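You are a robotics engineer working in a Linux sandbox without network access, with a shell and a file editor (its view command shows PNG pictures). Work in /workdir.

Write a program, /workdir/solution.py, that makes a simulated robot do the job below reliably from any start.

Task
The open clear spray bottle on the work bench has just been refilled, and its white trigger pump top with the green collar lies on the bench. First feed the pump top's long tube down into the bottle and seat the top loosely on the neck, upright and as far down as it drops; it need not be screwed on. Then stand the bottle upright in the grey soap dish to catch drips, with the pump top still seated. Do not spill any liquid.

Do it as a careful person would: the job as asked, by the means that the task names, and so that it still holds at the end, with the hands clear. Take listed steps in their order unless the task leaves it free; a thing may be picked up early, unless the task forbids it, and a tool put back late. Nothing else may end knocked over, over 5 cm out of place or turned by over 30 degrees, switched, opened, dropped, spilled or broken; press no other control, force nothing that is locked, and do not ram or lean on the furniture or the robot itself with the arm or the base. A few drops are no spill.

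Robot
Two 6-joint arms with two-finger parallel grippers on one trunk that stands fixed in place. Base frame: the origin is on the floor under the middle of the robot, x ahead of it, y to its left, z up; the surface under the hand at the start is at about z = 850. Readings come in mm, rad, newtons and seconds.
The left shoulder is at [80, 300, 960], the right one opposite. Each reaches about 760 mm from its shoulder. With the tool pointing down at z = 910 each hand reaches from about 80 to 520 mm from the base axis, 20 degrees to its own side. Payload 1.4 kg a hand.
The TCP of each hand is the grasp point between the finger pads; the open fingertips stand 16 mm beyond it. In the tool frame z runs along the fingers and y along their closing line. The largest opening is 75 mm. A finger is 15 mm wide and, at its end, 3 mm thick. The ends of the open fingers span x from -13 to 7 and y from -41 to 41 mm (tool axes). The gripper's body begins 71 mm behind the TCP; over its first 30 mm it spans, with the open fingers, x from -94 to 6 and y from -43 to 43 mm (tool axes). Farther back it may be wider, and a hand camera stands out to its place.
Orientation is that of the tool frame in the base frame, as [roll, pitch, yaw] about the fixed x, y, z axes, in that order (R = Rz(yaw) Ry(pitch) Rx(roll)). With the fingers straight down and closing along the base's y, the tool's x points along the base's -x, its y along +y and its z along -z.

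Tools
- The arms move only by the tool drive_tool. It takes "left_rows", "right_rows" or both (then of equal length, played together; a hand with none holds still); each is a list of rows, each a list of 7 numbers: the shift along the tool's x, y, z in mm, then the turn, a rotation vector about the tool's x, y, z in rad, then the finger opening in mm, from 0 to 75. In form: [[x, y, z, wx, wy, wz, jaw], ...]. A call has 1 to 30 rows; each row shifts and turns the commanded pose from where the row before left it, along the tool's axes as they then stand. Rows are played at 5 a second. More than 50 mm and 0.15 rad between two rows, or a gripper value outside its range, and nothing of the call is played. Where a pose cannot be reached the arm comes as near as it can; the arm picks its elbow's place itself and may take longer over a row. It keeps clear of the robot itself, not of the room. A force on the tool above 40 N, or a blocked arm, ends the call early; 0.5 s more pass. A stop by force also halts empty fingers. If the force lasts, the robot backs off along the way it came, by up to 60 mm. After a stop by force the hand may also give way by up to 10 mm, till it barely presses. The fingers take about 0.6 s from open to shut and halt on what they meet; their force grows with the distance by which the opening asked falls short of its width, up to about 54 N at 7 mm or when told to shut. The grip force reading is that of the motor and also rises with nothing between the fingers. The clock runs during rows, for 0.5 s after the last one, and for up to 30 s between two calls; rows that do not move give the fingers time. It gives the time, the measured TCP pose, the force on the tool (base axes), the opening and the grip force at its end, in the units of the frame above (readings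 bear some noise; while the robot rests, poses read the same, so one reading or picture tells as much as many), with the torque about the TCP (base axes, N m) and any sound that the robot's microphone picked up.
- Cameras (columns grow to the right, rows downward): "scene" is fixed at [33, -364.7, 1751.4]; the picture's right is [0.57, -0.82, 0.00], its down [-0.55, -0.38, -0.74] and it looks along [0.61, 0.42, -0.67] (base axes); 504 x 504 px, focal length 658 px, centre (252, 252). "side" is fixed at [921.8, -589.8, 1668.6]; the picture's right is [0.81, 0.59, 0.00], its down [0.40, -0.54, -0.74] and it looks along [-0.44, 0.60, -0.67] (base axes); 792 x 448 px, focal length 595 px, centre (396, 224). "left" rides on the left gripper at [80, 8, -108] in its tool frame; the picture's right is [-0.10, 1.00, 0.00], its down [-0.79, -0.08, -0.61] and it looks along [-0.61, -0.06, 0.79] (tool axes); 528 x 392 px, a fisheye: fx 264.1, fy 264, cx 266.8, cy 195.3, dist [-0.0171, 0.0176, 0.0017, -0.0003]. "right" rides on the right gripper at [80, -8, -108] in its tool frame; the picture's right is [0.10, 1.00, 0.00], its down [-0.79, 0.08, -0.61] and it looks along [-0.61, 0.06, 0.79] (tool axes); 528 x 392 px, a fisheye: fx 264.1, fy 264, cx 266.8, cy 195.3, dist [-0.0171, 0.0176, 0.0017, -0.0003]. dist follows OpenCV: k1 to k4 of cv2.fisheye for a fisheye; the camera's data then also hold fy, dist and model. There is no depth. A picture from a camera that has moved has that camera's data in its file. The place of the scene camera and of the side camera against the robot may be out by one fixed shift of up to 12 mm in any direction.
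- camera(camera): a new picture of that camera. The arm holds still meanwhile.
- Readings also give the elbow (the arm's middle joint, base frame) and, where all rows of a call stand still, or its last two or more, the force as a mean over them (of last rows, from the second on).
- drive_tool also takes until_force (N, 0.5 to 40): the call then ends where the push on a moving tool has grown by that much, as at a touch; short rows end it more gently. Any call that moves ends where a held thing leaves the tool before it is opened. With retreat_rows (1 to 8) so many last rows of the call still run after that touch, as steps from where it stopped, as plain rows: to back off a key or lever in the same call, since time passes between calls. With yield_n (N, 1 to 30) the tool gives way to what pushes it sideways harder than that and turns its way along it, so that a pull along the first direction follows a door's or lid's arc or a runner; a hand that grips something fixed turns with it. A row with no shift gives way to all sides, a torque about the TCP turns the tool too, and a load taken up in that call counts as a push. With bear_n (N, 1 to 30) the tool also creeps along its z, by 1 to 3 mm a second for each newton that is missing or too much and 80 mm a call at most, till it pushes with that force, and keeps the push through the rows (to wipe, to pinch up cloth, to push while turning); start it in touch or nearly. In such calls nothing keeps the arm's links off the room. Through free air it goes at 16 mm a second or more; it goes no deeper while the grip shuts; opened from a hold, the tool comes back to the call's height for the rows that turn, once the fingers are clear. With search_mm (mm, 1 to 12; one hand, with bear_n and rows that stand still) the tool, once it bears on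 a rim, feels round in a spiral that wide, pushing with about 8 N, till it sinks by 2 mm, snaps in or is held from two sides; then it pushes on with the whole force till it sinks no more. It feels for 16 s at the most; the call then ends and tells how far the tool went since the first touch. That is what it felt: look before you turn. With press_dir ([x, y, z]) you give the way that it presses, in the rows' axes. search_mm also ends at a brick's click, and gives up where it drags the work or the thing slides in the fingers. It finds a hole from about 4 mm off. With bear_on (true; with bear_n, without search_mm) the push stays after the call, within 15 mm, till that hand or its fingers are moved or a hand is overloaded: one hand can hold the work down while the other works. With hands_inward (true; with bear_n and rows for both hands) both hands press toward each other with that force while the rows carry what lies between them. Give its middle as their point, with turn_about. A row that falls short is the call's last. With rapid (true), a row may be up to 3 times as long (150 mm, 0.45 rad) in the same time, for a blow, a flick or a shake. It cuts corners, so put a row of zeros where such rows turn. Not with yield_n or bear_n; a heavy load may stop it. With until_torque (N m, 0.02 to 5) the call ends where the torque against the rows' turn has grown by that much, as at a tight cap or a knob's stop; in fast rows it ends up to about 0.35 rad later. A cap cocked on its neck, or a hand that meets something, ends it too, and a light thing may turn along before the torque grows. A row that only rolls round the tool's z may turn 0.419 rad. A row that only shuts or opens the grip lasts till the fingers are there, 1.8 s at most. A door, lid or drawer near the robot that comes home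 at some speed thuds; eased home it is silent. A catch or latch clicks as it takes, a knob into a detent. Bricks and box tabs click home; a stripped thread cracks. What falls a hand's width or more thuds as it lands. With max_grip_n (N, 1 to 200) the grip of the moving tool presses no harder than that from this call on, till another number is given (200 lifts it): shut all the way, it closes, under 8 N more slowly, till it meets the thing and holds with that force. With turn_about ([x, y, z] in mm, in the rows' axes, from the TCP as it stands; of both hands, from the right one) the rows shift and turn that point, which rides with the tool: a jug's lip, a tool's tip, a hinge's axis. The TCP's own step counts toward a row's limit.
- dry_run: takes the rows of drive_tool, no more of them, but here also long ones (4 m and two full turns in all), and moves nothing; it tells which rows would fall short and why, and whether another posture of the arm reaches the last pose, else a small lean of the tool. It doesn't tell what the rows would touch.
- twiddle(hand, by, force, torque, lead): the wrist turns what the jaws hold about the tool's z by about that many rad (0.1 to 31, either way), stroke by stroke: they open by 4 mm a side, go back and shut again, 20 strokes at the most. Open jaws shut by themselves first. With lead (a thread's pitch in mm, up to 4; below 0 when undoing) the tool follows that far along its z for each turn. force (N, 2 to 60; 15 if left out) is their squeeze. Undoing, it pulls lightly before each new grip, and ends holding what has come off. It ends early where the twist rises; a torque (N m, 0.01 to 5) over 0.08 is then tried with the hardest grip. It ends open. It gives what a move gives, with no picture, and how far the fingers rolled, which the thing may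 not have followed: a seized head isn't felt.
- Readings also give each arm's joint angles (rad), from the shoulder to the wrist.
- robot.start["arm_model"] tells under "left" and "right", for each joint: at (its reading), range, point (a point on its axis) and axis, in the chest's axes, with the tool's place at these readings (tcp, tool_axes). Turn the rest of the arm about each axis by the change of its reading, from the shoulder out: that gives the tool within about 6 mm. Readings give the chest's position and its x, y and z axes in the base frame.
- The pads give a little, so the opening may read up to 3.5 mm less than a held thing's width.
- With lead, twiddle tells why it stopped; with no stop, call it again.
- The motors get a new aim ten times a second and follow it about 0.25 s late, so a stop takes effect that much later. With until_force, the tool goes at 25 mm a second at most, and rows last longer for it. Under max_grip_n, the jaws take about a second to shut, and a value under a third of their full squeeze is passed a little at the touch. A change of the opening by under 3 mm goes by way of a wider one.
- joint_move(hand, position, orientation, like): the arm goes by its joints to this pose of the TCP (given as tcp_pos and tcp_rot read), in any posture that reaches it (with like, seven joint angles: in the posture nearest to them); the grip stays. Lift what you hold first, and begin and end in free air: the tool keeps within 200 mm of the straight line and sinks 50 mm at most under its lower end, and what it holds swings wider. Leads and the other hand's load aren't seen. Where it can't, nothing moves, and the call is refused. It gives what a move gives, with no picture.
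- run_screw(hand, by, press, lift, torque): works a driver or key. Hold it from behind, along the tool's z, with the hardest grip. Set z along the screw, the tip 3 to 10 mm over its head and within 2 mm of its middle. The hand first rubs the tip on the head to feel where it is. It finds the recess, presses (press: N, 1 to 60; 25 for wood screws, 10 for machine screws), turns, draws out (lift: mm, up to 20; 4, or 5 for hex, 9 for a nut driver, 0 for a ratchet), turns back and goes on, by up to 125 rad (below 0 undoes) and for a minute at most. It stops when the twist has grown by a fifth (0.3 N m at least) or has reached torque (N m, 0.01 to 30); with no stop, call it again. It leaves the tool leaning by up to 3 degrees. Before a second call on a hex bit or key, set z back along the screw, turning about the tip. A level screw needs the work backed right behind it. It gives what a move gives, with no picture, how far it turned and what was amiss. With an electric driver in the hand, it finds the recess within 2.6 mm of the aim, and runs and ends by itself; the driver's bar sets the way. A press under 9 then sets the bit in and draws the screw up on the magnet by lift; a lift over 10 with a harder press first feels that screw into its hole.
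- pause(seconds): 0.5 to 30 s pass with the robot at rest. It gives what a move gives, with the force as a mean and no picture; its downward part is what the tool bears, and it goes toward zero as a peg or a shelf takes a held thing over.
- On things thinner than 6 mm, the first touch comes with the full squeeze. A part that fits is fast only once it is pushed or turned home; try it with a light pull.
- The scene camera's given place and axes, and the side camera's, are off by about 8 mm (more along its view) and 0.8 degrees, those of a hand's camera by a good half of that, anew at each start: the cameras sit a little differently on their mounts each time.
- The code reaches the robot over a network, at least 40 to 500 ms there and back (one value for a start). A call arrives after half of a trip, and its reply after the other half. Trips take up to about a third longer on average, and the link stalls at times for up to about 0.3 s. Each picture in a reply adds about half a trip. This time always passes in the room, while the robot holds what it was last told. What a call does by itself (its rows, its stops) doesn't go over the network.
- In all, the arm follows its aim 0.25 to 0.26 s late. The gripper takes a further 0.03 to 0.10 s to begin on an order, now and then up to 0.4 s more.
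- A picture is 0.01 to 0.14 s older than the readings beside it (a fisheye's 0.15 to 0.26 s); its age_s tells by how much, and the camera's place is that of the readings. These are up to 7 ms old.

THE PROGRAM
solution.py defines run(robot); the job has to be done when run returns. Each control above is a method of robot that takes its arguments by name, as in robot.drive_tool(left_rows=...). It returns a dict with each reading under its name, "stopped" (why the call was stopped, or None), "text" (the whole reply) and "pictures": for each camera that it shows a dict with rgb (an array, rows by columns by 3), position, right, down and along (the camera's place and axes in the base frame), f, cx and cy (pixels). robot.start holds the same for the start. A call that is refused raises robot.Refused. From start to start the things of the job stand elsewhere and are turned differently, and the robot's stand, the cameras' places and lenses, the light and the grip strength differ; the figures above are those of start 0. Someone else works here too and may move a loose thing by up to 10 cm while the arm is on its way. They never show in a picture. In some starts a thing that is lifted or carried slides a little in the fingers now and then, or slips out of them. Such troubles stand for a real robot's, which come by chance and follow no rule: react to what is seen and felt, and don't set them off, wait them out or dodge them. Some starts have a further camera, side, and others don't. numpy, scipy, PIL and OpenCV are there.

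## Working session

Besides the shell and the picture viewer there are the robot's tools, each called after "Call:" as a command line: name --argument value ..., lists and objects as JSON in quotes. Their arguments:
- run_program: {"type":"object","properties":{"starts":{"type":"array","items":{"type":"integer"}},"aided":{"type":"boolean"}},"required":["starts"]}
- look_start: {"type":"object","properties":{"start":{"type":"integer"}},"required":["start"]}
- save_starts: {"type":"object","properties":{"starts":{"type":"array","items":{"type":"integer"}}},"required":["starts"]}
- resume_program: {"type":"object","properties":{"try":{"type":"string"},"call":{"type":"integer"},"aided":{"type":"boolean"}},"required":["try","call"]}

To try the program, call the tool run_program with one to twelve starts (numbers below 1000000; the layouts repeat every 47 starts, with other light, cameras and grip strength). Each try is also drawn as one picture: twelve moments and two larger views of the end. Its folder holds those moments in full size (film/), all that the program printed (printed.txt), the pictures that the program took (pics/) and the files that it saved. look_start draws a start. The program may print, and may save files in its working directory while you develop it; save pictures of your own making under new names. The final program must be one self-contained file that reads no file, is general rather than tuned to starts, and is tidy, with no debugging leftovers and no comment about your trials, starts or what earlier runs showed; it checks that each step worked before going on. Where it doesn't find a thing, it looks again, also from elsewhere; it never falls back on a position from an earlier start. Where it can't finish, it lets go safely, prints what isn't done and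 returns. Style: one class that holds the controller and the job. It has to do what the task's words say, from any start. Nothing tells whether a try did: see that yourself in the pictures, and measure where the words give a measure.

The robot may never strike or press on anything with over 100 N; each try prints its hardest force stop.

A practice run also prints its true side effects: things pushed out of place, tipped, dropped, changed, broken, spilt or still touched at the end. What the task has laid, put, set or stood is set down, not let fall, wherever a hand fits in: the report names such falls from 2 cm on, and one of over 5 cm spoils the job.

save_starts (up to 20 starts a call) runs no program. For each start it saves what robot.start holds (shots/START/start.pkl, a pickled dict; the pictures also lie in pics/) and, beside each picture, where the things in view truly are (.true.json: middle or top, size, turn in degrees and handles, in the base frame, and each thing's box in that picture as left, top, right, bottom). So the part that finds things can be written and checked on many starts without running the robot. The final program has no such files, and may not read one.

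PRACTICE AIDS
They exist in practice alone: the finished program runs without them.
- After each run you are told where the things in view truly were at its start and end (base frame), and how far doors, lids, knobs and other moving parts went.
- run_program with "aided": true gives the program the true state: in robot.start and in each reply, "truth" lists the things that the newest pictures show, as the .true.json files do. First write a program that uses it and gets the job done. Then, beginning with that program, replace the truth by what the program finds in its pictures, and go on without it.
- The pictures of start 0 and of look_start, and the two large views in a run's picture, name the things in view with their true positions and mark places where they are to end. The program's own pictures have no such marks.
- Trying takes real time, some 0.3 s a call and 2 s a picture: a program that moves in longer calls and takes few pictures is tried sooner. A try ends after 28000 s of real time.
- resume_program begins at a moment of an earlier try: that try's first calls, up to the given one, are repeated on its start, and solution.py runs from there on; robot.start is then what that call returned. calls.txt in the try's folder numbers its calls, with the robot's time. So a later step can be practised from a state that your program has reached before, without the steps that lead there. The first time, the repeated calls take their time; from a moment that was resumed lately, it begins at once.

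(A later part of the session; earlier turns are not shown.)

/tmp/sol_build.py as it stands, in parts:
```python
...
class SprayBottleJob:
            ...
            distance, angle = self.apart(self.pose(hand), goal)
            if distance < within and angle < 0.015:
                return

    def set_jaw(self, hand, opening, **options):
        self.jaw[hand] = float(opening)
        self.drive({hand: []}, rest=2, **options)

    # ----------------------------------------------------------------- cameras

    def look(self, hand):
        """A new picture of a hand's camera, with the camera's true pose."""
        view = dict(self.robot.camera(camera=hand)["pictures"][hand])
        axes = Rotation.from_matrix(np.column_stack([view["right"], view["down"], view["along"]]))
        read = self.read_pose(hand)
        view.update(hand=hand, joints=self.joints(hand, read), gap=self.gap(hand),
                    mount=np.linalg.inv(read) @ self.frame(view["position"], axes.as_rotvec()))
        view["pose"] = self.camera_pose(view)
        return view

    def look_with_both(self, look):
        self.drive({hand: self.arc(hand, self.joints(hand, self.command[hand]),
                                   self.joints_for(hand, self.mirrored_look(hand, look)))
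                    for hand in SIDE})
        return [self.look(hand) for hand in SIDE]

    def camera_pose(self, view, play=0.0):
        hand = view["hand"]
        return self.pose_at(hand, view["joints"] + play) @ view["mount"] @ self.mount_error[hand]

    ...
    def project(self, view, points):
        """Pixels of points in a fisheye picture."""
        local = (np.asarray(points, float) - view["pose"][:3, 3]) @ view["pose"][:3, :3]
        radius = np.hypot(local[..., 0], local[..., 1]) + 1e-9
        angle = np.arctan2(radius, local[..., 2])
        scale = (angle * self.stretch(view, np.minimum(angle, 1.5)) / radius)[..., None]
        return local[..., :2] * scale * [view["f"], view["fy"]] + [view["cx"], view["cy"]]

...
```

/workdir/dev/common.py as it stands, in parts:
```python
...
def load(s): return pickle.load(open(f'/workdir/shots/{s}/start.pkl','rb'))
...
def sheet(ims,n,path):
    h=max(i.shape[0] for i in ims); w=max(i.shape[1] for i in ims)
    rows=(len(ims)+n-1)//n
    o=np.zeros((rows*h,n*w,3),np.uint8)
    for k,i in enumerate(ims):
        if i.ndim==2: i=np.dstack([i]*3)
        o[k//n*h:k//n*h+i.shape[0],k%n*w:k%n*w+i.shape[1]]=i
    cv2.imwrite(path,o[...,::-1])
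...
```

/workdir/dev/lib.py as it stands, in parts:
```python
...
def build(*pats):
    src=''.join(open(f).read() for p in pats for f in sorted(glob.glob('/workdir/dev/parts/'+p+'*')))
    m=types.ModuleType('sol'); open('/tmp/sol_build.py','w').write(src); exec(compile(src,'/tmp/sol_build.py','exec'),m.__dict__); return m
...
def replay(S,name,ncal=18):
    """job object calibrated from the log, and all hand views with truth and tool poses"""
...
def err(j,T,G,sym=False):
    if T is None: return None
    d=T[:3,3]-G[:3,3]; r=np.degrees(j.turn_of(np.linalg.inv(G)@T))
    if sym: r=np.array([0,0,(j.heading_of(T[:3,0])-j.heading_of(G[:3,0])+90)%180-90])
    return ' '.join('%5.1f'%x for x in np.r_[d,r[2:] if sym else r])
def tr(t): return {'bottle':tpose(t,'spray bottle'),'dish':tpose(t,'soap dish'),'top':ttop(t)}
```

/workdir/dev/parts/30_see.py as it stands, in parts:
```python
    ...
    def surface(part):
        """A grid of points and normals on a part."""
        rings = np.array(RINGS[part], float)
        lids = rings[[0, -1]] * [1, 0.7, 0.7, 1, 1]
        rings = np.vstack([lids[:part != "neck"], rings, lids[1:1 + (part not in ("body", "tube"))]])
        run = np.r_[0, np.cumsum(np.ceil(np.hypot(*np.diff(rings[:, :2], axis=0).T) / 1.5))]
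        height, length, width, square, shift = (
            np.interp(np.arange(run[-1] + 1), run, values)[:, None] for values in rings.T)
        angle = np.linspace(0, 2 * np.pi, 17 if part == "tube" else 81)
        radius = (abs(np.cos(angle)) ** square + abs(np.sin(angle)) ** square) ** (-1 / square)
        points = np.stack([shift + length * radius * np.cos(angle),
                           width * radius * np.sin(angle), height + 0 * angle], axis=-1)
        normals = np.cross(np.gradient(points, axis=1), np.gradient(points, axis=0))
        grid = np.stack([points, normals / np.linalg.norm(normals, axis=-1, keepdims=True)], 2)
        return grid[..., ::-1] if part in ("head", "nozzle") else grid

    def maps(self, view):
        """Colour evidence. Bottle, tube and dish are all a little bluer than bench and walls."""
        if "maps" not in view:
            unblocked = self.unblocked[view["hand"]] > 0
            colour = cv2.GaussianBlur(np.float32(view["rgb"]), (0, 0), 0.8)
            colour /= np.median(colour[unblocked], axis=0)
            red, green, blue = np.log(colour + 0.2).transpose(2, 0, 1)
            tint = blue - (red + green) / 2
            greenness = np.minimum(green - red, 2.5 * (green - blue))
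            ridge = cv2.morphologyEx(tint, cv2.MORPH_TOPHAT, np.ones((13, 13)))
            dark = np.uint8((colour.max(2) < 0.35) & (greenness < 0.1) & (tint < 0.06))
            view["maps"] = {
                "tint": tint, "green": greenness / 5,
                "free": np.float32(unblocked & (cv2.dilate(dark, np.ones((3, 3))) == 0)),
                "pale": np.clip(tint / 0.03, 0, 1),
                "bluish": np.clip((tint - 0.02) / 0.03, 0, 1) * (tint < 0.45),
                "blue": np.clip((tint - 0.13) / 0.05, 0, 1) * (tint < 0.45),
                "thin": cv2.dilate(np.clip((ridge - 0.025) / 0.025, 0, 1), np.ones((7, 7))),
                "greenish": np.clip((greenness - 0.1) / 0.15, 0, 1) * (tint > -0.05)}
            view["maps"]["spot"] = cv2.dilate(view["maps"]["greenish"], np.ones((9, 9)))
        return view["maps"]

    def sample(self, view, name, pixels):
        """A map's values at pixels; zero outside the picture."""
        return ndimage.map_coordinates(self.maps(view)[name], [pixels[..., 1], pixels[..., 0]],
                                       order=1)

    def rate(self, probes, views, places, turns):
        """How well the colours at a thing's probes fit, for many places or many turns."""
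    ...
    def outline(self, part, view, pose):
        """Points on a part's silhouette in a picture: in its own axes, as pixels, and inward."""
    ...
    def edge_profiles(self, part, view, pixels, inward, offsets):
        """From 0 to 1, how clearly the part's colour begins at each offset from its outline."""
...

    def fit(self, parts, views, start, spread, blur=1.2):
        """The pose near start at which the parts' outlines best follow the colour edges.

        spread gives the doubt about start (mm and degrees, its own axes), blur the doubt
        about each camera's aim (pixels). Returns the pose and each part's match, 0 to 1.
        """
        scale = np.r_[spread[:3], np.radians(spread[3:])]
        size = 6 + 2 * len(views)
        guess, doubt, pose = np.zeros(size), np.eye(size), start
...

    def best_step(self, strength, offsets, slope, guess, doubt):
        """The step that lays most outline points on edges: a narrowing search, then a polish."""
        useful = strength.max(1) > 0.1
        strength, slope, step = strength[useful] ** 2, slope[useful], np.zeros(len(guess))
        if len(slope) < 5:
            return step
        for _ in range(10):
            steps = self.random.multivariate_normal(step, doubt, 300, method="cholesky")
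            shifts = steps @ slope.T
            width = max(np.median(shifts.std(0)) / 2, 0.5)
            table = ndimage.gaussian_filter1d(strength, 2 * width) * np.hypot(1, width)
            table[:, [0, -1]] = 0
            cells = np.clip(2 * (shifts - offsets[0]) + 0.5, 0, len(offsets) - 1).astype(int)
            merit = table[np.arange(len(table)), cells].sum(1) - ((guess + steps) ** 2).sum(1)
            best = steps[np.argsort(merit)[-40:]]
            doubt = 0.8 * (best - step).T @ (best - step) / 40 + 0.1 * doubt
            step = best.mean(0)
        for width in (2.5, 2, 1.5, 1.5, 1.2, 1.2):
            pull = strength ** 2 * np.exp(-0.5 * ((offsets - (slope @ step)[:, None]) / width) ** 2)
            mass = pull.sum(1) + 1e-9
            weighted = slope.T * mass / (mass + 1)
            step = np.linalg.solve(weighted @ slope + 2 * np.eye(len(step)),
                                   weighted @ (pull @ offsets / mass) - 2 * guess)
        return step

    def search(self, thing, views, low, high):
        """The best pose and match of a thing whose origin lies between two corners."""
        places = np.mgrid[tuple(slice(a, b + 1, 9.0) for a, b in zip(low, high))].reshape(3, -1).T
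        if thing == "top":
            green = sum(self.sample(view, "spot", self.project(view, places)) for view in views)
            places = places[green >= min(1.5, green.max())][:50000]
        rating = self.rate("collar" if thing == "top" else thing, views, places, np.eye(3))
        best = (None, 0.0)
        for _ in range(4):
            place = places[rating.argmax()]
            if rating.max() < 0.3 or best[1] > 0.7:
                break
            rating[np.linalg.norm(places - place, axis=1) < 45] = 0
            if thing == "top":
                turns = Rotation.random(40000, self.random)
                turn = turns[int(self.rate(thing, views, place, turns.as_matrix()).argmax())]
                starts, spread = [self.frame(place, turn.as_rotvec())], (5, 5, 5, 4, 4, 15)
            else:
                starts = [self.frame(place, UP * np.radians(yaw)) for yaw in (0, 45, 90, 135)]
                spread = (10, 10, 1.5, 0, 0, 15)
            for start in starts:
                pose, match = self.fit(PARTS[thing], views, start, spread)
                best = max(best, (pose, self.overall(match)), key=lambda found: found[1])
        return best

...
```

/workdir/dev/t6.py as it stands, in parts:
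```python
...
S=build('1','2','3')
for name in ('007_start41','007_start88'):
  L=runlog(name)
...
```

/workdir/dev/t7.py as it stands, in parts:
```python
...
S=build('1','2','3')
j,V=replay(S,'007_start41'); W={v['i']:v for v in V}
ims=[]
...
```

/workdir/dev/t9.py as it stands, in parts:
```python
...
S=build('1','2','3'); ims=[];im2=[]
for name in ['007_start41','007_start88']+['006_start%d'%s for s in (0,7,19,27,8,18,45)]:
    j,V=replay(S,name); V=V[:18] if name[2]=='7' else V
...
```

View /workdir/dev/a.png

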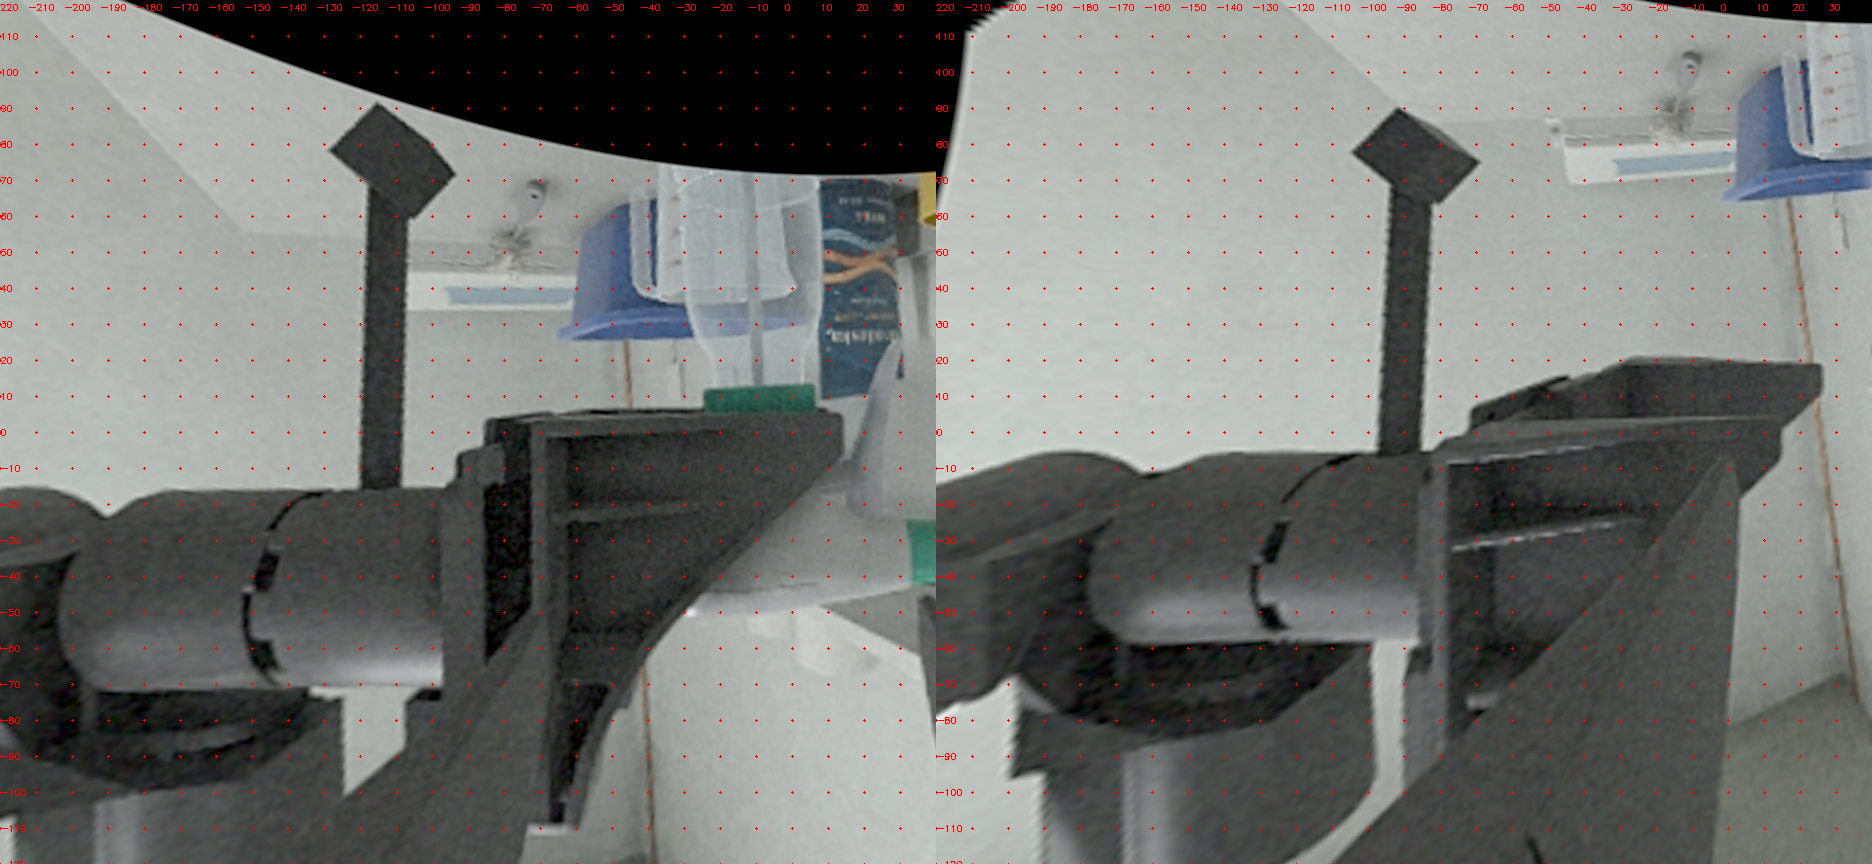

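```bash
cd /workdir/dev; mkdir -p old; cp -r parts old/parts_v1
python3 - <<'E'
s=open('parts/20_arm.py').read()
cam=s[s.index('    # ----------------------------------------------------------------- cameras'):]
a=cam.index('    def look_with_both'); b=cam.index('    def camera_pose')
cam=cam[:a]+cam[b:]
cam=cam.replace(', gap=self.gap(hand),',',')
open('parts/28_cal.py','w').write('\n'+cam.rstrip('\n')+'\n')
E
cat > parts/10_head.py <<'E'
"""Seat a trigger pump top on its spray bottle, then stand the bottle in the soap dish.

Poses are 4 x 4 matrices in the base frame, in mm. A "read" pose is what the motors
report; all other poses are true ones, corrected by a calibration from the hand cameras.
A "hold" is the pose of a thing in the tool frame.
"""
import cv2
import numpy as np
from numpy.linalg import inv, norm
from scipy import ndimage
from scipy.spatial.distance import cdist
from scipy.spatial.transform import Rotation

BENCH = 850.0
UP = np.array([0.0, 0.0, 1.0])
SIDE = {"left": 1.0, "right": -1.0}
OTHER = {"left": "right", "right": "left"}

# The arm: links from the shoulder out, the wrist in the tool frame, and for each joint the
# range that is used, its stiffness (N m per rad) and how far friction makes it trail (rad).
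LINKS = np.array([264.0, 252.3, 74.0])
WRIST = np.array([-44.0, 0.0, -166.4])
JOINT_LOW = np.array([-1.4, -0.65, 0.2, -1.29, -1.53, -2.06])
JOINT_HIGH = np.array([1.4, 2.05, 2.6, 1.77, 1.53, 2.06])
STIFFNESS = np.array([80.0, 80.0, 80.0, 10.0, 10.0, 10.0])
FRICTION = np.radians([0.2, 0.5, 0.4, 0.4, 0.35, 0.3])
FINGERTIPS = np.array([[6.2, -39.2, 16.0], [6.2, 39.2, 16.0]])
OPEN = 75.0
STANDOFF = 70.0

# Places of the right camera, mirrored for the left: position, heading, pitch and roll.
CALIBRATION_LOOKS = [
    ((220, -440, 1100), 20, 42, 0), ((200, -430, 1250), 5, 40, -40),
    ((170, -300, 1270), 20, 34, 0), ((250, -250, 1300), 15, 25, 50),
    ((260, -170, 1200), 25, 45, 40), ((230, -130, 1080), -15, 35, 0),
    ((220, -220, 1130), 10, 35, -50)]
SURVEY_LOOKS = [
    ((240, -135, 1170), 0, 58, 0), ((210, -260, 1050), 12, 42, 0), ((210, -410, 1160), 22, 54, 0)]
FURTHER_LOOKS = [
    ((230, -320, 1200), -22, 56, 0), ((200, -150, 1120), 0, 76, 0),
    ((320, -180, 1290), 10, 54, 0), ((200, -400, 1120), 10, 74, 0)]
E
cat > parts/12_shapes.py <<'E'

# Heights on the bottle, in the dish and on the pump top, whose origin is the middle of its
# collar, with the nozzle toward +x. SEATED is that origin's height on the bottle.
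WAIST, RIM, SEATED = 171.0, 238.0, 233.0
DISH_FLOOR = 9.0
COLLAR_EDGE, TUBE_TIP = -11.5, -217.0
WEIGHT = {"bottle": 2.8, "top": 0.3}

# Each part is a stack of rings: height, half length, half width, squareness, shift along x.
# The head and the nozzle are stacked along x and shifted along z instead.
RINGS = {
    "body": [(0, 33.6, 19.6, 3, 0), (5, 36.3, 20.5, 3.2, 0), (40, 42.8, 21.5, 3.4, 0),
             (80, 47.2, 23.5, 3.3, 0), (110, 45.8, 26, 2.8, 0), (130, 42.8, 25.4, 2.7, 0),
             (145, 34.8, 23.6, 2.4, 0), (160, 22.3, 21.3, 2, 0)],
    "neck": [(160, 21.8, 21.8, 2, 0), (180, 22.3, 22.3, 2, 0), (195, 21, 21, 2, 0),
             (205, 17.8, 17.8, 2, 0), (213, 13.6, 13.6, 2, 0), (236, 14, 14, 2, 0)],
    "dish": [(0.5, 46, 28.5, 4, 0), (8, 53, 35.6, 4.3, 0), (22.3, 61, 44, 4.5, 0)],
    "collar": [(-10.7, 16.9, 16.9, 2, 0), (10, 16.7, 16.7, 2, 0), (12, 15.6, 15.6, 2, 0)],
    "tube": [(-217, 2.4, 2.4, 2, 6), (-170, 2.4, 2.4, 2, 2.4), (-110, 2.2, 2.2, 2, 0),
             (-28, 2, 2, 2, 0)],
    "head": [(-39.5, 5, 6, 2.5, 31), (-32, 13.5, 9.5, 3, 37), (-21, 20, 12, 3, 38),
             (0, 23, 12.3, 3, 34), (15, 19, 12, 3, 35.6), (28, 14, 10.7, 3, 39),
             (44, 9.5, 10, 3, 41)],
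    "nozzle": [(45, 8.5, 8.5, 3, 41), (54, 7.7, 7.7, 3, 41), (57, 4.3, 4.3, 2.5, 41)]}
PARTS = {"bottle": ["body", "neck"], "dish": ["dish"], "top": ["collar", "tube", "head", "nozzle"]}
GREEN_PARTS = ["collar", "nozzle"]

# For a first search: points of each thing, the map that they are looked up in, and a weight.
CIRCLE = np.array([(np.cos(a), np.sin(a), 0) for a in np.arange(8) * np.pi / 4])
PROBES = {
    "bottle": [(np.outer([135, 160, 180, 200, 215], UP), "bluish", 1),
               (CIRCLE * 22 + 15 * UP, "blue", 1)],
    "dish": [(CIRCLE * 35 + 15 * UP, "bluish", 1.2), (CIRCLE * 35 + 15 * UP, "blue", -0.7),
             (CIRCLE * 90 + 15 * UP, "bluish", -1)],
    "top": [(np.vstack([np.eye(3), -np.eye(3)]) * 10, "greenish", 1)],
    "tube": [(np.outer(np.arange(-205, -30, 15), UP), "thin", 1)],
    "head": [([(52, 0, 41)], "spot", 1), ([(-28, 0, 38), (20, 0, 42), (36, 0, 40)], "pale", 1)]}

# For keeping clear: balls (x, y, z, radius) that cover the hand, one finger and the things.
BALLS = {
    "hand": [(x, y, -88, 26) for x in (-18, -70) for y in (-20, 20)]
    + [(-44, 0, -128, 33), (10, 0, -113, 12), (40, 0, -113, 12), (77, 0, -111, 20)],
    "finger": [(-1, 2, 8, 8), (-8, 4, -10, 13), (-10, 7, -34, 16), (-34, 6, -34, 13),
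               (-12, 11, -58, 18), (-45, 10, -56, 18), (-80, 6, -66, 15)],
    "bottle": [(x, 0, z, 28) for x in (-22, 22) for z in (28, 60, 92, 124)]
    + [(0, 0, 160, 25), (0, 0, 190, 24), (0, 0, 224, 18)],
    "dish": [(x, y, 0, 26) for x in (-40, 0, 40) for y in (-22, 22)],
    "top": [(0, 0, 0, 19), (-19, 0, 38, 21), (14, 0, 38, 19), (45, 0, 41, 13), (34, 0, 10, 8),
            (41, 0, -14, 8)] + [(0, 0, z, 5) for z in range(-214, -20, 20)]}


E
cat > parts/20_arm.py <<'E'
class SprayBottleJob:
    """The controller and the job. A step that fails raises RuntimeError."""

    def __init__(self, robot):
        self.robot = robot
        self.reading = robot.start
        self.command = {hand: self.read_pose(hand) for hand in SIDE}
        self.jaw = {hand: OPEN for hand in SIDE}
        self.load = {hand: 0.0 for hand in SIDE}
        self.start_joints = {hand: self.read_joints(hand) for hand in SIDE}
        self.joint_error = {hand: np.zeros(6) for hand in SIDE}
        self.base_error = {hand: np.zeros(3) for hand in SIDE}
        self.mount_error = {hand: np.eye(4) for hand in SIDE}
        self.unblocked = {}
        self.random = np.random.default_rng(0)
        self.surfaces = {part: self.surface(part) for part in RINGS}
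        self.where = {}
        self.bench_edge = 0.0
        self.clutter = np.zeros((0, 4))
        self.holder = self.held = self.hold = None

    # ---------------------------------------------------------------- geometry

    @staticmethod
    def frame(position=(0, 0, 0), turn=(0, 0, 0)):
        """The pose with this position and rotation vector."""
        pose = np.eye(4)
        pose[:3, :3] = cv2.Rodrigues(np.array(turn, float))[0]
        pose[:3, 3] = position
        return pose

    @staticmethod
    def turned(axis, degrees):
        """Turns about the axis "x", "y" or "z", as poses."""
        a, b = {"x": (1, 2), "y": (2, 0), "z": (0, 1)}[axis]
        angle = np.radians(degrees)
        pose = np.zeros(np.shape(angle) + (4, 4)) + np.eye(4)
        pose[..., a, a] = pose[..., b, b] = np.cos(angle)
        pose[..., b, a], pose[..., a, b] = np.sin(angle), -np.sin(angle)
        return pose

    @staticmethod
    def shifted(pose, shift):
        change = np.zeros(np.shape(shift)[:-1] + (4, 4))
        change[..., :3, 3] = shift
        return pose + change

    def backed(self, pose, distance):
        return self.shifted(pose, -np.asarray(distance)[..., None] * pose[..., :3, 2])

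    def aimed(self, position, heading, pitch, roll=0.0):
        """Tool poses whose fingers point along a heading, pitched down and rolled (degrees)."""
        axes = self.turned("z", heading) @ self.turned("y", 90 + pitch) @ self.turned("z", roll)
        return self.shifted(axes, position)

    @staticmethod
    def placed(pose, points):
        return np.asarray(points, float) @ pose[:3, :3].T + pose[:3, 3]

    @staticmethod
    def turn_of(pose):
        return Rotation.from_matrix(pose[:3, :3]).as_rotvec()

    @staticmethod
    def heading_of(vector):
        return np.degrees(np.arctan2(vector[1], vector[0]))

    @staticmethod
    def tilt_of(pose):
        return np.degrees(np.arccos(np.clip(pose[2, 2], -1, 1)))

    def apart(self, a, b):
        """The distance and the angle between two poses."""
        step = inv(a) @ b
        return norm(step[:3, 3]), norm(self.turn_of(step))

    # -------------------------------------------------------------- kinematics

    @staticmethod
    def arm_root(hand):
        return np.array([60.0, 300.0 * SIDE[hand], 960.0])

    def joints(self, hand, read):
        """Joint angles of read poses; out of reach, the elbow comes out straight."""
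        x, y, z = np.moveaxis(read[..., :3, :] @ np.r_[WRIST, 1] - self.arm_root(hand), -1, 0)
        swing = np.arctan2(y, x)
        axes = self.turned("z", -np.degrees(swing)) @ read
        lean = (np.arctan2(axes[..., 0, 2], axes[..., 2, 2]) + 1) % (2 * np.pi) - 1
        upper, fore, last = LINKS
        out, rise = np.hypot(x, y) - 20 - last * np.sin(lean), z - last * np.cos(lean)
        cosine = np.clip((out**2 + rise**2 - upper**2 - fore**2) / (2 * upper * fore), -1, 1)
        elbow = np.arccos(cosine)
        shoulder = np.arctan2(out, rise) - np.arctan2(fore * np.sin(elbow), upper + fore * cosine)
        return np.stack([swing, shoulder, elbow, lean - shoulder - elbow,
                         np.arcsin(np.clip(axes[..., 1, 2], -1, 1)),
                         np.arctan2(axes[..., 1, 0], axes[..., 1, 1])], axis=-1)

    def arm_points(self, hand, joints):
        """The elbow, the joint after it and the wrist."""
        leans = np.cumsum(joints[1:4])
        out = 20 + np.cumsum(LINKS * np.sin(leans))
        return self.arm_root(hand) + np.column_stack(
            [out * np.cos(joints[0]), out * np.sin(joints[0]), np.cumsum(LINKS * np.cos(leans))])

    def forward(self, hand, joints):
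        """The read pose of these joint angles."""
        pose = (self.frame(self.arm_points(hand, joints)[2], (0, 0, joints[0]))
                @ self.frame(turn=(0, joints[1:4].sum(), 0))
                @ self.frame(turn=(-joints[4], 0, 0)) @ self.frame(turn=(0, 0, joints[5])))
        return self.shifted(pose, -pose[:3, :3] @ WRIST)

    def pose_at(self, hand, joints):
        """The true pose at these read joint angles."""
        return self.shifted(self.forward(hand, joints + self.joint_error[hand]),
                            self.base_error[hand])

    def joints_for(self, hand, pose):
        """The read joint angles at which the tool truly has this pose."""
        return (self.joints(hand, self.shifted(pose, -self.base_error[hand]))
                - self.joint_error[hand])

    def slack(self, hand, poses):
        """How far the tightest joint stays from its end; negative if a pose is out of reach."""
        joints = self.joints_for(hand, poses)
        return np.minimum(joints - JOINT_LOW, JOINT_HIGH - joints).min(-1)

    def read_pose(self, hand):
        turn = Rotation.from_euler("xyz", self.reading[hand + "_tcp_rot"]).as_rotvec()
        return self.frame(self.reading[hand + "_tcp_pos"], turn)

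    def read_joints(self, hand):
        return self.joints(hand, self.read_pose(hand))

    def pose(self, hand):
        return self.pose_at(hand, self.read_joints(hand))

    def gap(self, hand):
        return self.reading[hand + "_finger_gap"]

    def bearing(self, hand, pose):
        return self.heading_of(pose[:3, 3] - self.arm_root(hand))

    def eye_pose(self, hand, eye, heading, pitch, roll=0.0):
        """The tool pose that puts the hand's camera at this place."""
        return self.aimed(eye, heading, pitch, roll) @ self.frame((-80, -8 * SIDE[hand], 108))

    def mirrored_look(self, hand, look):
        (x, y, z), heading, pitch, roll = look
        sign = -SIDE[hand]
        return self.eye_pose(hand, (x, sign * y, z), sign * heading, pitch, sign * roll)
E
cat > parts/24_move.py <<'E'

    # ------------------------------------------------------------------ motion

    @staticmethod
    def eased(steps):
        """Shares of a way that begin and end gently, none longer than one of so many steps."""
        even = np.linspace(0, 1, int(1.4 * steps) + 2)[1:]
        return 0.2 * even + 0.8 * even**2 * (3 - 2 * even)

    def line(self, start, end, step, turn):
        """Poses along a straight line, at most so many mm and rad apart."""
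        steps = max(np.divide(self.apart(start, end), (step, turn)))
        whole_turn, whole_shift = self.turn_of(inv(start) @ end), (end - start)[:3, 3]
        return [self.shifted(start @ self.frame(turn=whole_turn * share), whole_shift * share)
                for share in (self.eased(steps) if steps > 1 else [1])]

    def arc(self, hand, start, end, step):
        """Joint angles along a straight line between two postures, about so many mm apart."""
        poses = [self.forward(hand, joints) for joints in np.linspace(start, end, 5)]
        distance, angle = np.sum([self.apart(a, b) for a, b in zip(poses, poses[1:])], axis=0)
        return list(start + np.outer(self.eased(max(distance, 330 * angle) / step), end - start))

    def sag(self, hand, joints):
        """How far the soft joints give under the hand's load."""
        heights = np.array([self.forward(hand, joints + axis)[2, 3] for axis in np.eye(7, 6) / 1e3])
        return (heights[:6] - heights[6]) * self.load[hand] / STIFFNESS

    def commands(self, hand, postures, lag=0.0):
        """Read poses that lead the arm through postures, ahead by its friction and its sag."""
        path, before = [self.command[hand]], self.read_joints(hand)
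        for joints in postures:
            way = np.clip((joints - before) / 0.015, -1, 1)
            lag, before = lag + np.maximum(FRICTION - lag * np.sign(way), 0) * way, joints
            aim = np.clip(joints + lag + self.sag(hand, joints), JOINT_LOW, JOINT_HIGH)
            path += self.line(path[-1], self.forward(hand, aim), 49, 0.148)
        return path[1:]

    def drive(self, paths, rest=1):
        """Play read poses for one or both hands."""
        count = max(len(path) for path in paths.values()) + rest
        for first in range(0, count, 30):
            rows, command = {hand + "_rows": [] for hand in paths}, dict(self.command)
            for hand, path in paths.items():
                for index in range(first, min(first + 30, count)):
                    pose = path[index] if index < len(path) else command[hand]
                    step, command[hand] = inv(command[hand]) @ pose, pose
                    row = np.r_[step[:3, 3], self.turn_of(step), self.jaw[hand]]
                    rows[hand + "_rows"].append(row.tolist())
            self.reading = self.robot.drive_tool(**rows)
            stopped = self.reading["stopped"]
            cut_short = stopped or "out of reach" in self.reading["text"]
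            for hand in paths:
                self.command[hand] = self.read_pose(hand) if cut_short else command[hand]
            if self.held:
                self.where[self.held] = self.pose(self.holder) @ self.hold
            if stopped:
                raise RuntimeError(f"a move was stopped: {stopped}")
            if cut_short:
                return

    def slide(self, hand, *goals, step=18.0):
        """Go straight through poses, allowing for how far the joints now trail their command."""
        now, poses = self.read_joints(hand), [self.pose(hand)]
        for goal in goals:
            poses += self.line(poses[-1], goal, step, step / 250)
        lag = self.joints(hand, self.command[hand]) - now - self.sag(hand, now)
        self.drive({hand: self.commands(hand, self.joints_for(hand, np.array(poses[1:])), lag)})

    def settle(self, hand, goal, within=2.0, step=18.0, tries=4):
        """Go straight to a pose and correct until the tool is there."""
        for _ in range(tries):
            distance, angle = self.apart(self.pose(hand), goal)
            if distance < within and angle < 0.008 + 0.004 * within:
                return
            self.slide(hand, goal, step=step)

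    def bear(self, hand, load):
        """Aim at where the hand now is, so that it bears this load (N) and presses on nothing."""
        self.load[hand] = load
        goal = self.commands(hand, [self.read_joints(hand)])[-1]
        self.drive({hand: self.line(self.command[hand], goal, 10, 0.04)})

    def set_jaw(self, hand, opening):
        self.jaw[hand] = opening
        self.drive({hand: []}, rest=2)

    # ----------------------------------------------------------- keeping clear

    def balls(self, name, pose):
        balls = np.array(BALLS[name], float)
        return np.column_stack([self.placed(pose, balls[:, :3]), balls[:, 3]])

    def arm_balls(self, hand, joints):
        """Balls that cover the forearm, the hand and what it holds."""
        pose = self.pose_at(hand, joints)
        elbow, joint, wrist = self.arm_points(hand, joints)
        forearm = np.vstack([np.linspace(elbow, joint, 6), wrist])
        balls = [np.column_stack([forearm, np.full(7, 42)]), self.balls("hand", pose)]
        for side in (1, -1):
            finger = pose @ self.shifted(np.diag([1, side, 1, 1]), (0, side * self.gap(hand) / 2, 0))
            balls.append(self.balls("finger", finger))
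        if hand == self.holder:
            balls.append(self.balls(self.held, pose @ self.hold))
        return np.vstack(balls)

    def obstacles(self, **changes):
        """Balls for the clutter and the loose things; a thing can be put elsewhere or left out."""
        return np.vstack([self.clutter] + [
            self.balls(thing, pose) for thing, pose in {**self.where, **changes}.items()
            if pose is not None and thing != self.held])

    def all_obstacles(self, hand):
        """The obstacles together with the other arm."""
        other = OTHER[hand]
        return np.vstack([self.obstacles(), self.arm_balls(other, self.read_joints(other))])

    @staticmethod
    def gaps(balls, others):
        """For each ball, the space between it and the nearest of the others."""
        between = cdist(balls[:, :3], others[:, :3]) - others[:, 3]
        return between.min(1, initial=1e3) - balls[:, 3]

    def clearance(self, hand, joints, obstacles):
        balls = self.arm_balls(hand, joints)
        return min(self.gaps(balls, obstacles).min(), (balls[:, 2] - balls[:, 3]).min() - BENCH)

    def overhang(self, hand, poses):
        """How far a held thing would be out toward the floor."""
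        return np.maximum(self.bench_edge + 90 - poses[..., 0, 3], 0) * (hand == self.holder)

    def travel(self, hand, goal):
        """Go to a pose by the shortest way that keeps clear, over at most two stopovers."""
        start, obstacles = self.pose(hand), self.all_obstacles(hand)
        stops = [self.mirrored_look(hand, look) for look in SURVEY_LOOKS + CALIBRATION_LOOKS[:4]]
        for pose in (start, goal):
            inward = -self.turned("z", self.bearing(hand, pose))[:3, 0]
            stops += [self.backed(pose, 60)] + [
                self.shifted(pose, back * inward + rise * UP) for back, rise
                in ((0, 80), (0, 170), (40, 280), (70, 0), (70, 110), (150, 40), (150, 200))]
        joints = np.clip(self.joints_for(hand, np.array([start, goal] + stops)), JOINT_LOW, JOINT_HIGH)
        poses = np.array([self.pose_at(hand, posture) for posture in joints])
        costs = cdist(joints, joints) * 100 + cdist(poses[:, :3, 3], poses[:, :3, 3]) + 30
        costs += 3 * self.overhang(hand, poses)
        between = range(2, len(joints))
        routes = sorted([(0, 1)] + [(0, a, 1) for a in between]
                        + [(0, a, b, 1) for a in between for b in between if a != b],
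                        key=lambda route: costs[route[:-1], route[1:]].sum())
        room = [self.clearance(hand, posture, obstacles) for posture in joints[:2]]
        ample = {}

        def leeway(a, b):
            if (a, b) not in ample:
                postures = np.linspace(joints[a], joints[b], int(costs[a, b] / 30) + 3)
                wanted = (room + 120 * cdist(postures, joints[:2]) - 5).min(1, initial=30)
                ample[a, b] = min([self.clearance(hand, q, obstacles) for q in postures] - wanted)
            return ample[a, b]

        for shortfall in (0, 15):
            for route in routes:
                legs = list(zip(route, route[1:]))
                if all(leeway(a, b) > -shortfall for a, b in legs):
                    step = 36 if hand == self.holder else 47
                    postures = [q for a, b in legs for q in self.arc(hand, joints[a], joints[b], step)]
                    return self.drive({hand: self.commands(hand, postures)})
        raise RuntimeError(f"the {hand} arm has no clear way")
E
python3 - <<'E'
s=open('/workdir/dev/parts/30_see.py').read()
a=s.index('    def fit('); b=s.index('    def best_step')
s=s[:a]+'''    def fit(self, thing, views, start, spread, sway=(1.5, 1.5, 2)):
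        """The pose near start at which a thing's outline best follows the colour edges.

        spread is the doubt about start (mm along the base's axes, degrees about its own) and
        sway that about each camera's place. Returns the pose and its match, from 0 to 1.
        """
        scale = np.vstack([spread[:3], np.radians(spread[3:])] + [sway] * len(views))
        guess, pose = np.zeros(scale.shape), start
        for reach in (45, 15, 6):
            offsets = np.arange(-reach, reach + 0.1, 0.5)
            profiles, slopes, owners = [], [], []
            for index, view in enumerate(views, 2):
                seen = self.shifted(pose, guess[index] * scale[index])
                for part in PARTS[thing]:
                    points, pixels, inward = self.outline(part, view, seen)
                    nudged = self.project(view, self.placed(seen, points) + np.eye(3)[:, None] / 10)
                    slope = np.zeros((len(points),) + scale.shape)
                    slope[:, 0] = slope[:, index] = 10 * ((nudged - pixels) * inward).sum(2).T
                    slope[:, 1] = np.cross(points, slope[:, 0] @ seen[:3, :3])
                    slopes.append((slope * scale).reshape(-1, scale.size))
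                    profiles.append(self.edge_profiles(part, view, pixels, inward, offsets))
                    owners += [part] * len(points)
            (strength, free), slope = np.concatenate(profiles, axis=1), np.concatenate(slopes)
            step = self.best_step(strength, offsets, slope, guess.ravel(), reach / 45)
            guess += step.reshape(-1, 3)
            shift, turn = step[:6].reshape(2, 3) * scale[:2]
            pose = self.shifted(pose @ self.frame(turn=turn), shift)
        near = np.abs(offsets - (slope @ step)[:, None]) < 0.8
        strength, free, owners = (strength * near).max(1), (free * near).max(1), np.array(owners)
        matches = [strength[owners == part].sum() / (free[owners == part].sum() + 3)
                   for part in PARTS[thing]]
        weights = [min(free[owners == part].sum(), 40) + 5 for part in PARTS[thing]]
        return pose, np.average(matches, weights=weights * np.array([1, 1, 0.2, 0.2][:len(matches)]))

'''+s[b:]
s=s.replace('''        if len(slope) < 5:
            return step
''','''        if len(slope) < 5:
            return step
        doubt = np.eye(len(step)) * doubt**2
''')
a=s.index('    def search(')
s=s[:a]+'''    def first_guesses(self, thing, views, place):
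        """Poses from which to fit a thing that seems to be at a place."""
        if thing != "top":
            return self.shifted(self.turned("z", np.arange(0, 180, 45)), place)
        nearby = place + np.mgrid[-8:9:2, -8:9:2, -8:9:2].reshape(3, -1).T
        place = nearby[self.rate("top", views, nearby, np.eye(3)).argsort()[-40:]].mean(0)
        turns = Rotation.random(16000, self.random).as_matrix()
        turns = turns[place[2] + TUBE_TIP * turns[:, 2, 2] > BENCH - 12]
        rating, guesses = self.rate("tube", views, place, turns), []
        for _ in range(2):
            turn = turns[rating.argmax()]
            rating[turns[:, :, 2] @ turn[:, 2] > 0.98] = 0
            rolled = turn @ self.turned("z", np.arange(0, 360, 10))[:, :3, :3]
            fitness = ndimage.uniform_filter1d(self.rate("head", views, place, rolled), 3, mode="wrap")
            guesses.append(self.frame(place, self.turn_of(rolled[fitness.argmax()])))
        return guesses

    def search(self, thing, views, low, high):
        """Poses and matches for the likeliest places of a thing between two corners."""
        places = np.mgrid[tuple(slice(a, b + 1, 9.0) for a, b in zip(low, high))].reshape(3, -1).T
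        if thing == "top":
            green = sum(self.sample(view, "spot", self.project(view, places)) for view in views)
            places = places[green.argsort()[-8000:]]
        rating, found = self.rate(thing, views, places, np.eye(3)), []
        for _ in range(4):
            if rating.max() < 0.3 or any(match > CLEAR_MATCH for _, match in found):
                break
            place = places[rating.argmax()]
            rating[norm(places - place, axis=1) < 45] = 0
            found += [self.fit(thing, views, guess, SPREAD[thing])
                      for guess in self.first_guesses(thing, views, place)]
        return found

    def note(self, thing, found):
        """Adopt the best of some poses and matches, if it is good enough."""
        pose, match = max(found, key=lambda entry: entry[1], default=(None, 0))
        if match > FAIR_MATCH:
            self.where[thing] = pose
            if thing == self.held:
                self.hold = inv(self.pose(self.holder)) @ pose
        return match > FAIR_MATCH

    def locate(self, thing, views, low=(230, -650, BENCH), high=(900, 550, BENCH)):
        """Find a loose thing where it was last seen, or else between two corners."""
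        found = []
        if thing in self.where:
            found.append(self.fit(thing, views, self.where[thing], SPREAD[thing]))
        if not found or found[0][1] < CLEAR_MATCH:
            found += self.search(thing, views, low, high)
        return self.note(thing, found)

    def track(self, thing, views, spread, **options):
        """Measure a thing that should be about where it was."""
        return self.note(thing, [self.fit(thing, views, self.where[thing], spread, **options)])

    def check_hold(self, views, **options):
        """Measure how the held thing now sits between the fingers, where it may slide or pivot."""
        thing, tool = self.held, self.pose(self.holder)
        spread = (5, 5, 5, 3, 3, 3) if thing == "top" else (8, 8, 6, 2.5, 2.5, 4)
        found = []
        for pivot in (0, 12, -12, 25, -25, 40, -40, 55, -55, 70, -70, 85, -85):
            if self.gap(self.holder) > 15 and not any(match > CLEAR_MATCH for _, match in found):
                start = tool @ self.turned("y", pivot) @ self.hold
                found.append(self.fit(thing, views, start, spread, **options))
        if not self.note(thing, found):
            raise RuntimeError(f"the {thing} is no longer seen in the fingers")

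    def pooled(self, views, name, points, percentile):
        """A percentile, over the views that show each point, of how far a map is from zero."""
        pixels = [self.project(view, points) for view in views]
        free = np.array([self.sample(view, "free", at) > 0.99 for view, at in zip(views, pixels)])
        values = np.abs([self.sample(view, name, at) for view, at in zip(views, pixels)])
        values = np.sort(np.where(free, values, np.inf), axis=0)
        rank = (free.sum(0) * percentile // 100)[None]
        return np.where(free.sum(0) >= 4, np.take_along_axis(values, rank, 0)[0], 0)

    def find_bench_edge(self, views):
        """The bench's plain colour ends where the cabinet and the floor show."""
        points = np.moveaxis(np.mgrid[200:640:5.0, -400:400:10.0, BENCH:BENCH + 1], 0, -1)[:, :, 0]
        coloured = ((self.pooled(views, "tint", points, 50) > 0.025)
                    | (self.pooled(views, "green", points, 50) > 0.005))
        self.bench_edge = points[coloured.mean(1) > 0.65, 0, 0].max(initial=200) + 5

    def map_clutter(self, views):
        """Whatever else stands on the bench: the places that look coloured from all sides."""
        places = np.mgrid[self.bench_edge + 60:900:25, -650:551:25, BENCH + 12:BENCH + 240:25]
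        places = places.reshape(3, -1).T
        places = places[self.pooled(views, "tint", places, 0) > 0.02]
        clutter = np.column_stack([places, np.full(len(places), 18)])
        for thing, pose in self.where.items():
            clutter = clutter[self.gaps(clutter, self.balls(thing, pose)) > SHADOW[thing]]
        self.clutter = clutter
'''
s=s.replace('''            ridge = cv2.morphologyEx(tint, cv2.MORPH_TOPHAT, np.ones((13, 13)))
''','''            greenish = np.clip((greenness - 0.1) / 0.15, 0, 1) * (tint > -0.05)
            spot = cv2.dilate(greenish, np.ones((7, 7)))
            ridge = cv2.morphologyEx(tint, cv2.MORPH_TOPHAT, np.ones((13, 13))) * (1 - spot)
''').replace('''np.ones((7, 7))),
                "greenish": np.clip((greenness - 0.1) / 0.15, 0, 1) * (tint > -0.05)}
            view["maps"]["spot"] = cv2.dilate(view["maps"]["greenish"], np.ones((9, 9)))
''','''np.ones((5, 5)))}
''').replace('''"green": greenness / 5,''','''"green": greenness / 5, "greenish": greenish, "spot": spot,''').replace('np.linalg.inv(','inv(').replace('np.linalg.norm(','norm(').replace('(ridge - 0.025) / 0.025','(ridge - 0.02) / 0.02')
open('/workdir/dev/parts/30_see.py','w').write(s)
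s=open('/workdir/dev/parts/28_cal.py').read().replace('np.linalg.inv(','inv(').replace('np.linalg.norm(','norm('); open('/workdir/dev/parts/28_cal.py','w').write(s)
s=open('/workdir/dev/parts/12_shapes.py').read()
s=s.replace('''
# For keeping clear''','''SPREAD = {"bottle": (10, 10, 4, 0.5, 0.5, 15), "dish": (10, 10, 1, 0, 0, 15),
          "top": (5, 5, 5, 4, 4, 12)}
FAIR_MATCH, CLEAR_MATCH = 0.45, 0.62
SHADOW = {"bottle": 70, "dish": 20, "top": 25}

# For keeping clear''')
open('/workdir/dev/parts/12_shapes.py','w').write(s)
E
cat > t8.py <<'E'
from lib import *
import time
S=build('1','2','3'); ims=[]
for name in ['007_start41','007_start88']+['006_start%d'%s for s in (0,7,19,27,8,18,41,45)]:
    j,V=replay(S,name); W=[v for v in V if v['i'] in ((3,4,24,25,27,28) if name[2]=='7' else (3,4,22,23,31,32))]
    G=tr(W[-1]['t']); it=[]; o=name
    for th in ('bottle','dish','top'):
        t=time.time(); F=j.search(th,W,(250,-600,850+15*(th=='top')),(900,550,850+80*(th=='top'))); j.note(th,F); T,q=max(F,key=lambda e:e[1]); it.append((S.PARTS[th],T))
        o+=' | %s %.2f %s %.1fs'%(th,q,err(j,T,G[th],th!='top'),time.time()-t)
    j.find_bench_edge(V[:18]); j.map_clutter(W)
    print(o,j.bench_edge,len(j.clutter)); 
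    im=np.zeros((350,600,3),np.uint8)
    for b in sorted(j.obstacles().tolist(),key=lambda b:b[2]): cv2.circle(im,(int((550-b[1])/2),int((900-b[0])/2)),int(b[3]/2),(255,int(b[2]-850),0) if b[3]==18 else (0,int(b[2]-850),255),-1)
    im[:,0]=im[0]=255; ims.append(cv2.resize(im,None,fx=.66,fy=.66))
sheet(ims,5,'a.png')
E
time python3 t8.py
```

```text
007_start41 | bottle 0.75  -0.5   0.3   0.3   1.4 0.6s | dish 0.81  -2.2  -0.1  -1.5  -0.4 0.3s | top 0.75  -1.0   1.0  -0.4   0.0   0.0  -1.6 0.4s 265.0 606
007_start88 | bottle 0.74  -0.4  -0.8  -0.6   1.7 0.8s | dish 0.83  -2.5  -1.1  -2.0  -0.7 0.4s | top 0.75  -1.6   0.6  -0.2   0.1  -0.0  -1.8 0.5s 265.0 591
006_start0 | bottle 0.76  -0.5   3.2  -1.3   0.1 0.6s | dish 0.74  -3.2   0.8  -0.5  -1.8 0.4s | top 0.78   0.9   1.6  -0.9  -0.2   0.3  -2.3 0.5s 360.0 645
006_start7 | bottle 0.80  -0.2  -0.9  -1.3  -5.1 0.6s | dish 0.76   3.1   0.3  -2.4  -0.3 0.4s | top 0.81  -0.1   0.3  -1.1  -0.1   0.2  -3.1 0.5s 360.0 794
006_start19 | bottle 0.82  -0.0  -1.7  -2.9  -3.4 0.6s | dish 0.78  -1.4   0.3  -1.8   0.6 0.3s | top 0.79  -0.8  -0.3  -2.1   0.1   0.2  -2.3 0.5s 360.0 861
006_start27 | bottle 0.67   1.0   2.3   0.6   2.9 0.7s | dish 0.76  -1.5  -0.0  -1.1  -1.1 0.4s | top 0.64  -1.6   0.7   0.1   0.3   0.8   0.2 0.5s 360.0 680
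006_start8 | bottle 0.65   1.5  -0.3  -0.4  -0.8 0.6s | dish 0.79  -1.5   0.4  -0.8  -0.6 0.4s | top 0.72   0.2   0.5  -1.1  -0.2   0.3  -3.9 0.5s 205.0 811
006_start18 | bottle 0.77   4.1   0.6  -2.8  -0.4 0.6s | dish 0.77  -0.4  -1.3  -0.6   0.0 0.4s | top 0.68   1.1   0.3  -0.5  -0.8   0.7  13.3 0.5s 205.0 915
006_start41 | bottle 0.73   1.0   0.0   0.6   3.4 0.7s | dish 0.79  -2.3  -0.6  -1.4  -1.0 0.4s | top 0.79  -0.1   0.6  -0.5  -0.1   0.2  -1.6 0.5s 205.0 739
006_start45 | bottle 0.79   0.3  -0.1  -2.0  -1.1 0.7s | dish 0.62  -8.4  -1.5  -1.1   3.6 0.8s | top 0.82  -0.1  -0.1  -1.9  -0.3   0.3  -2.9 0.5s 205.0 621
real	0m19.058s
user	0m31.796s
sys	0m0.259s
```

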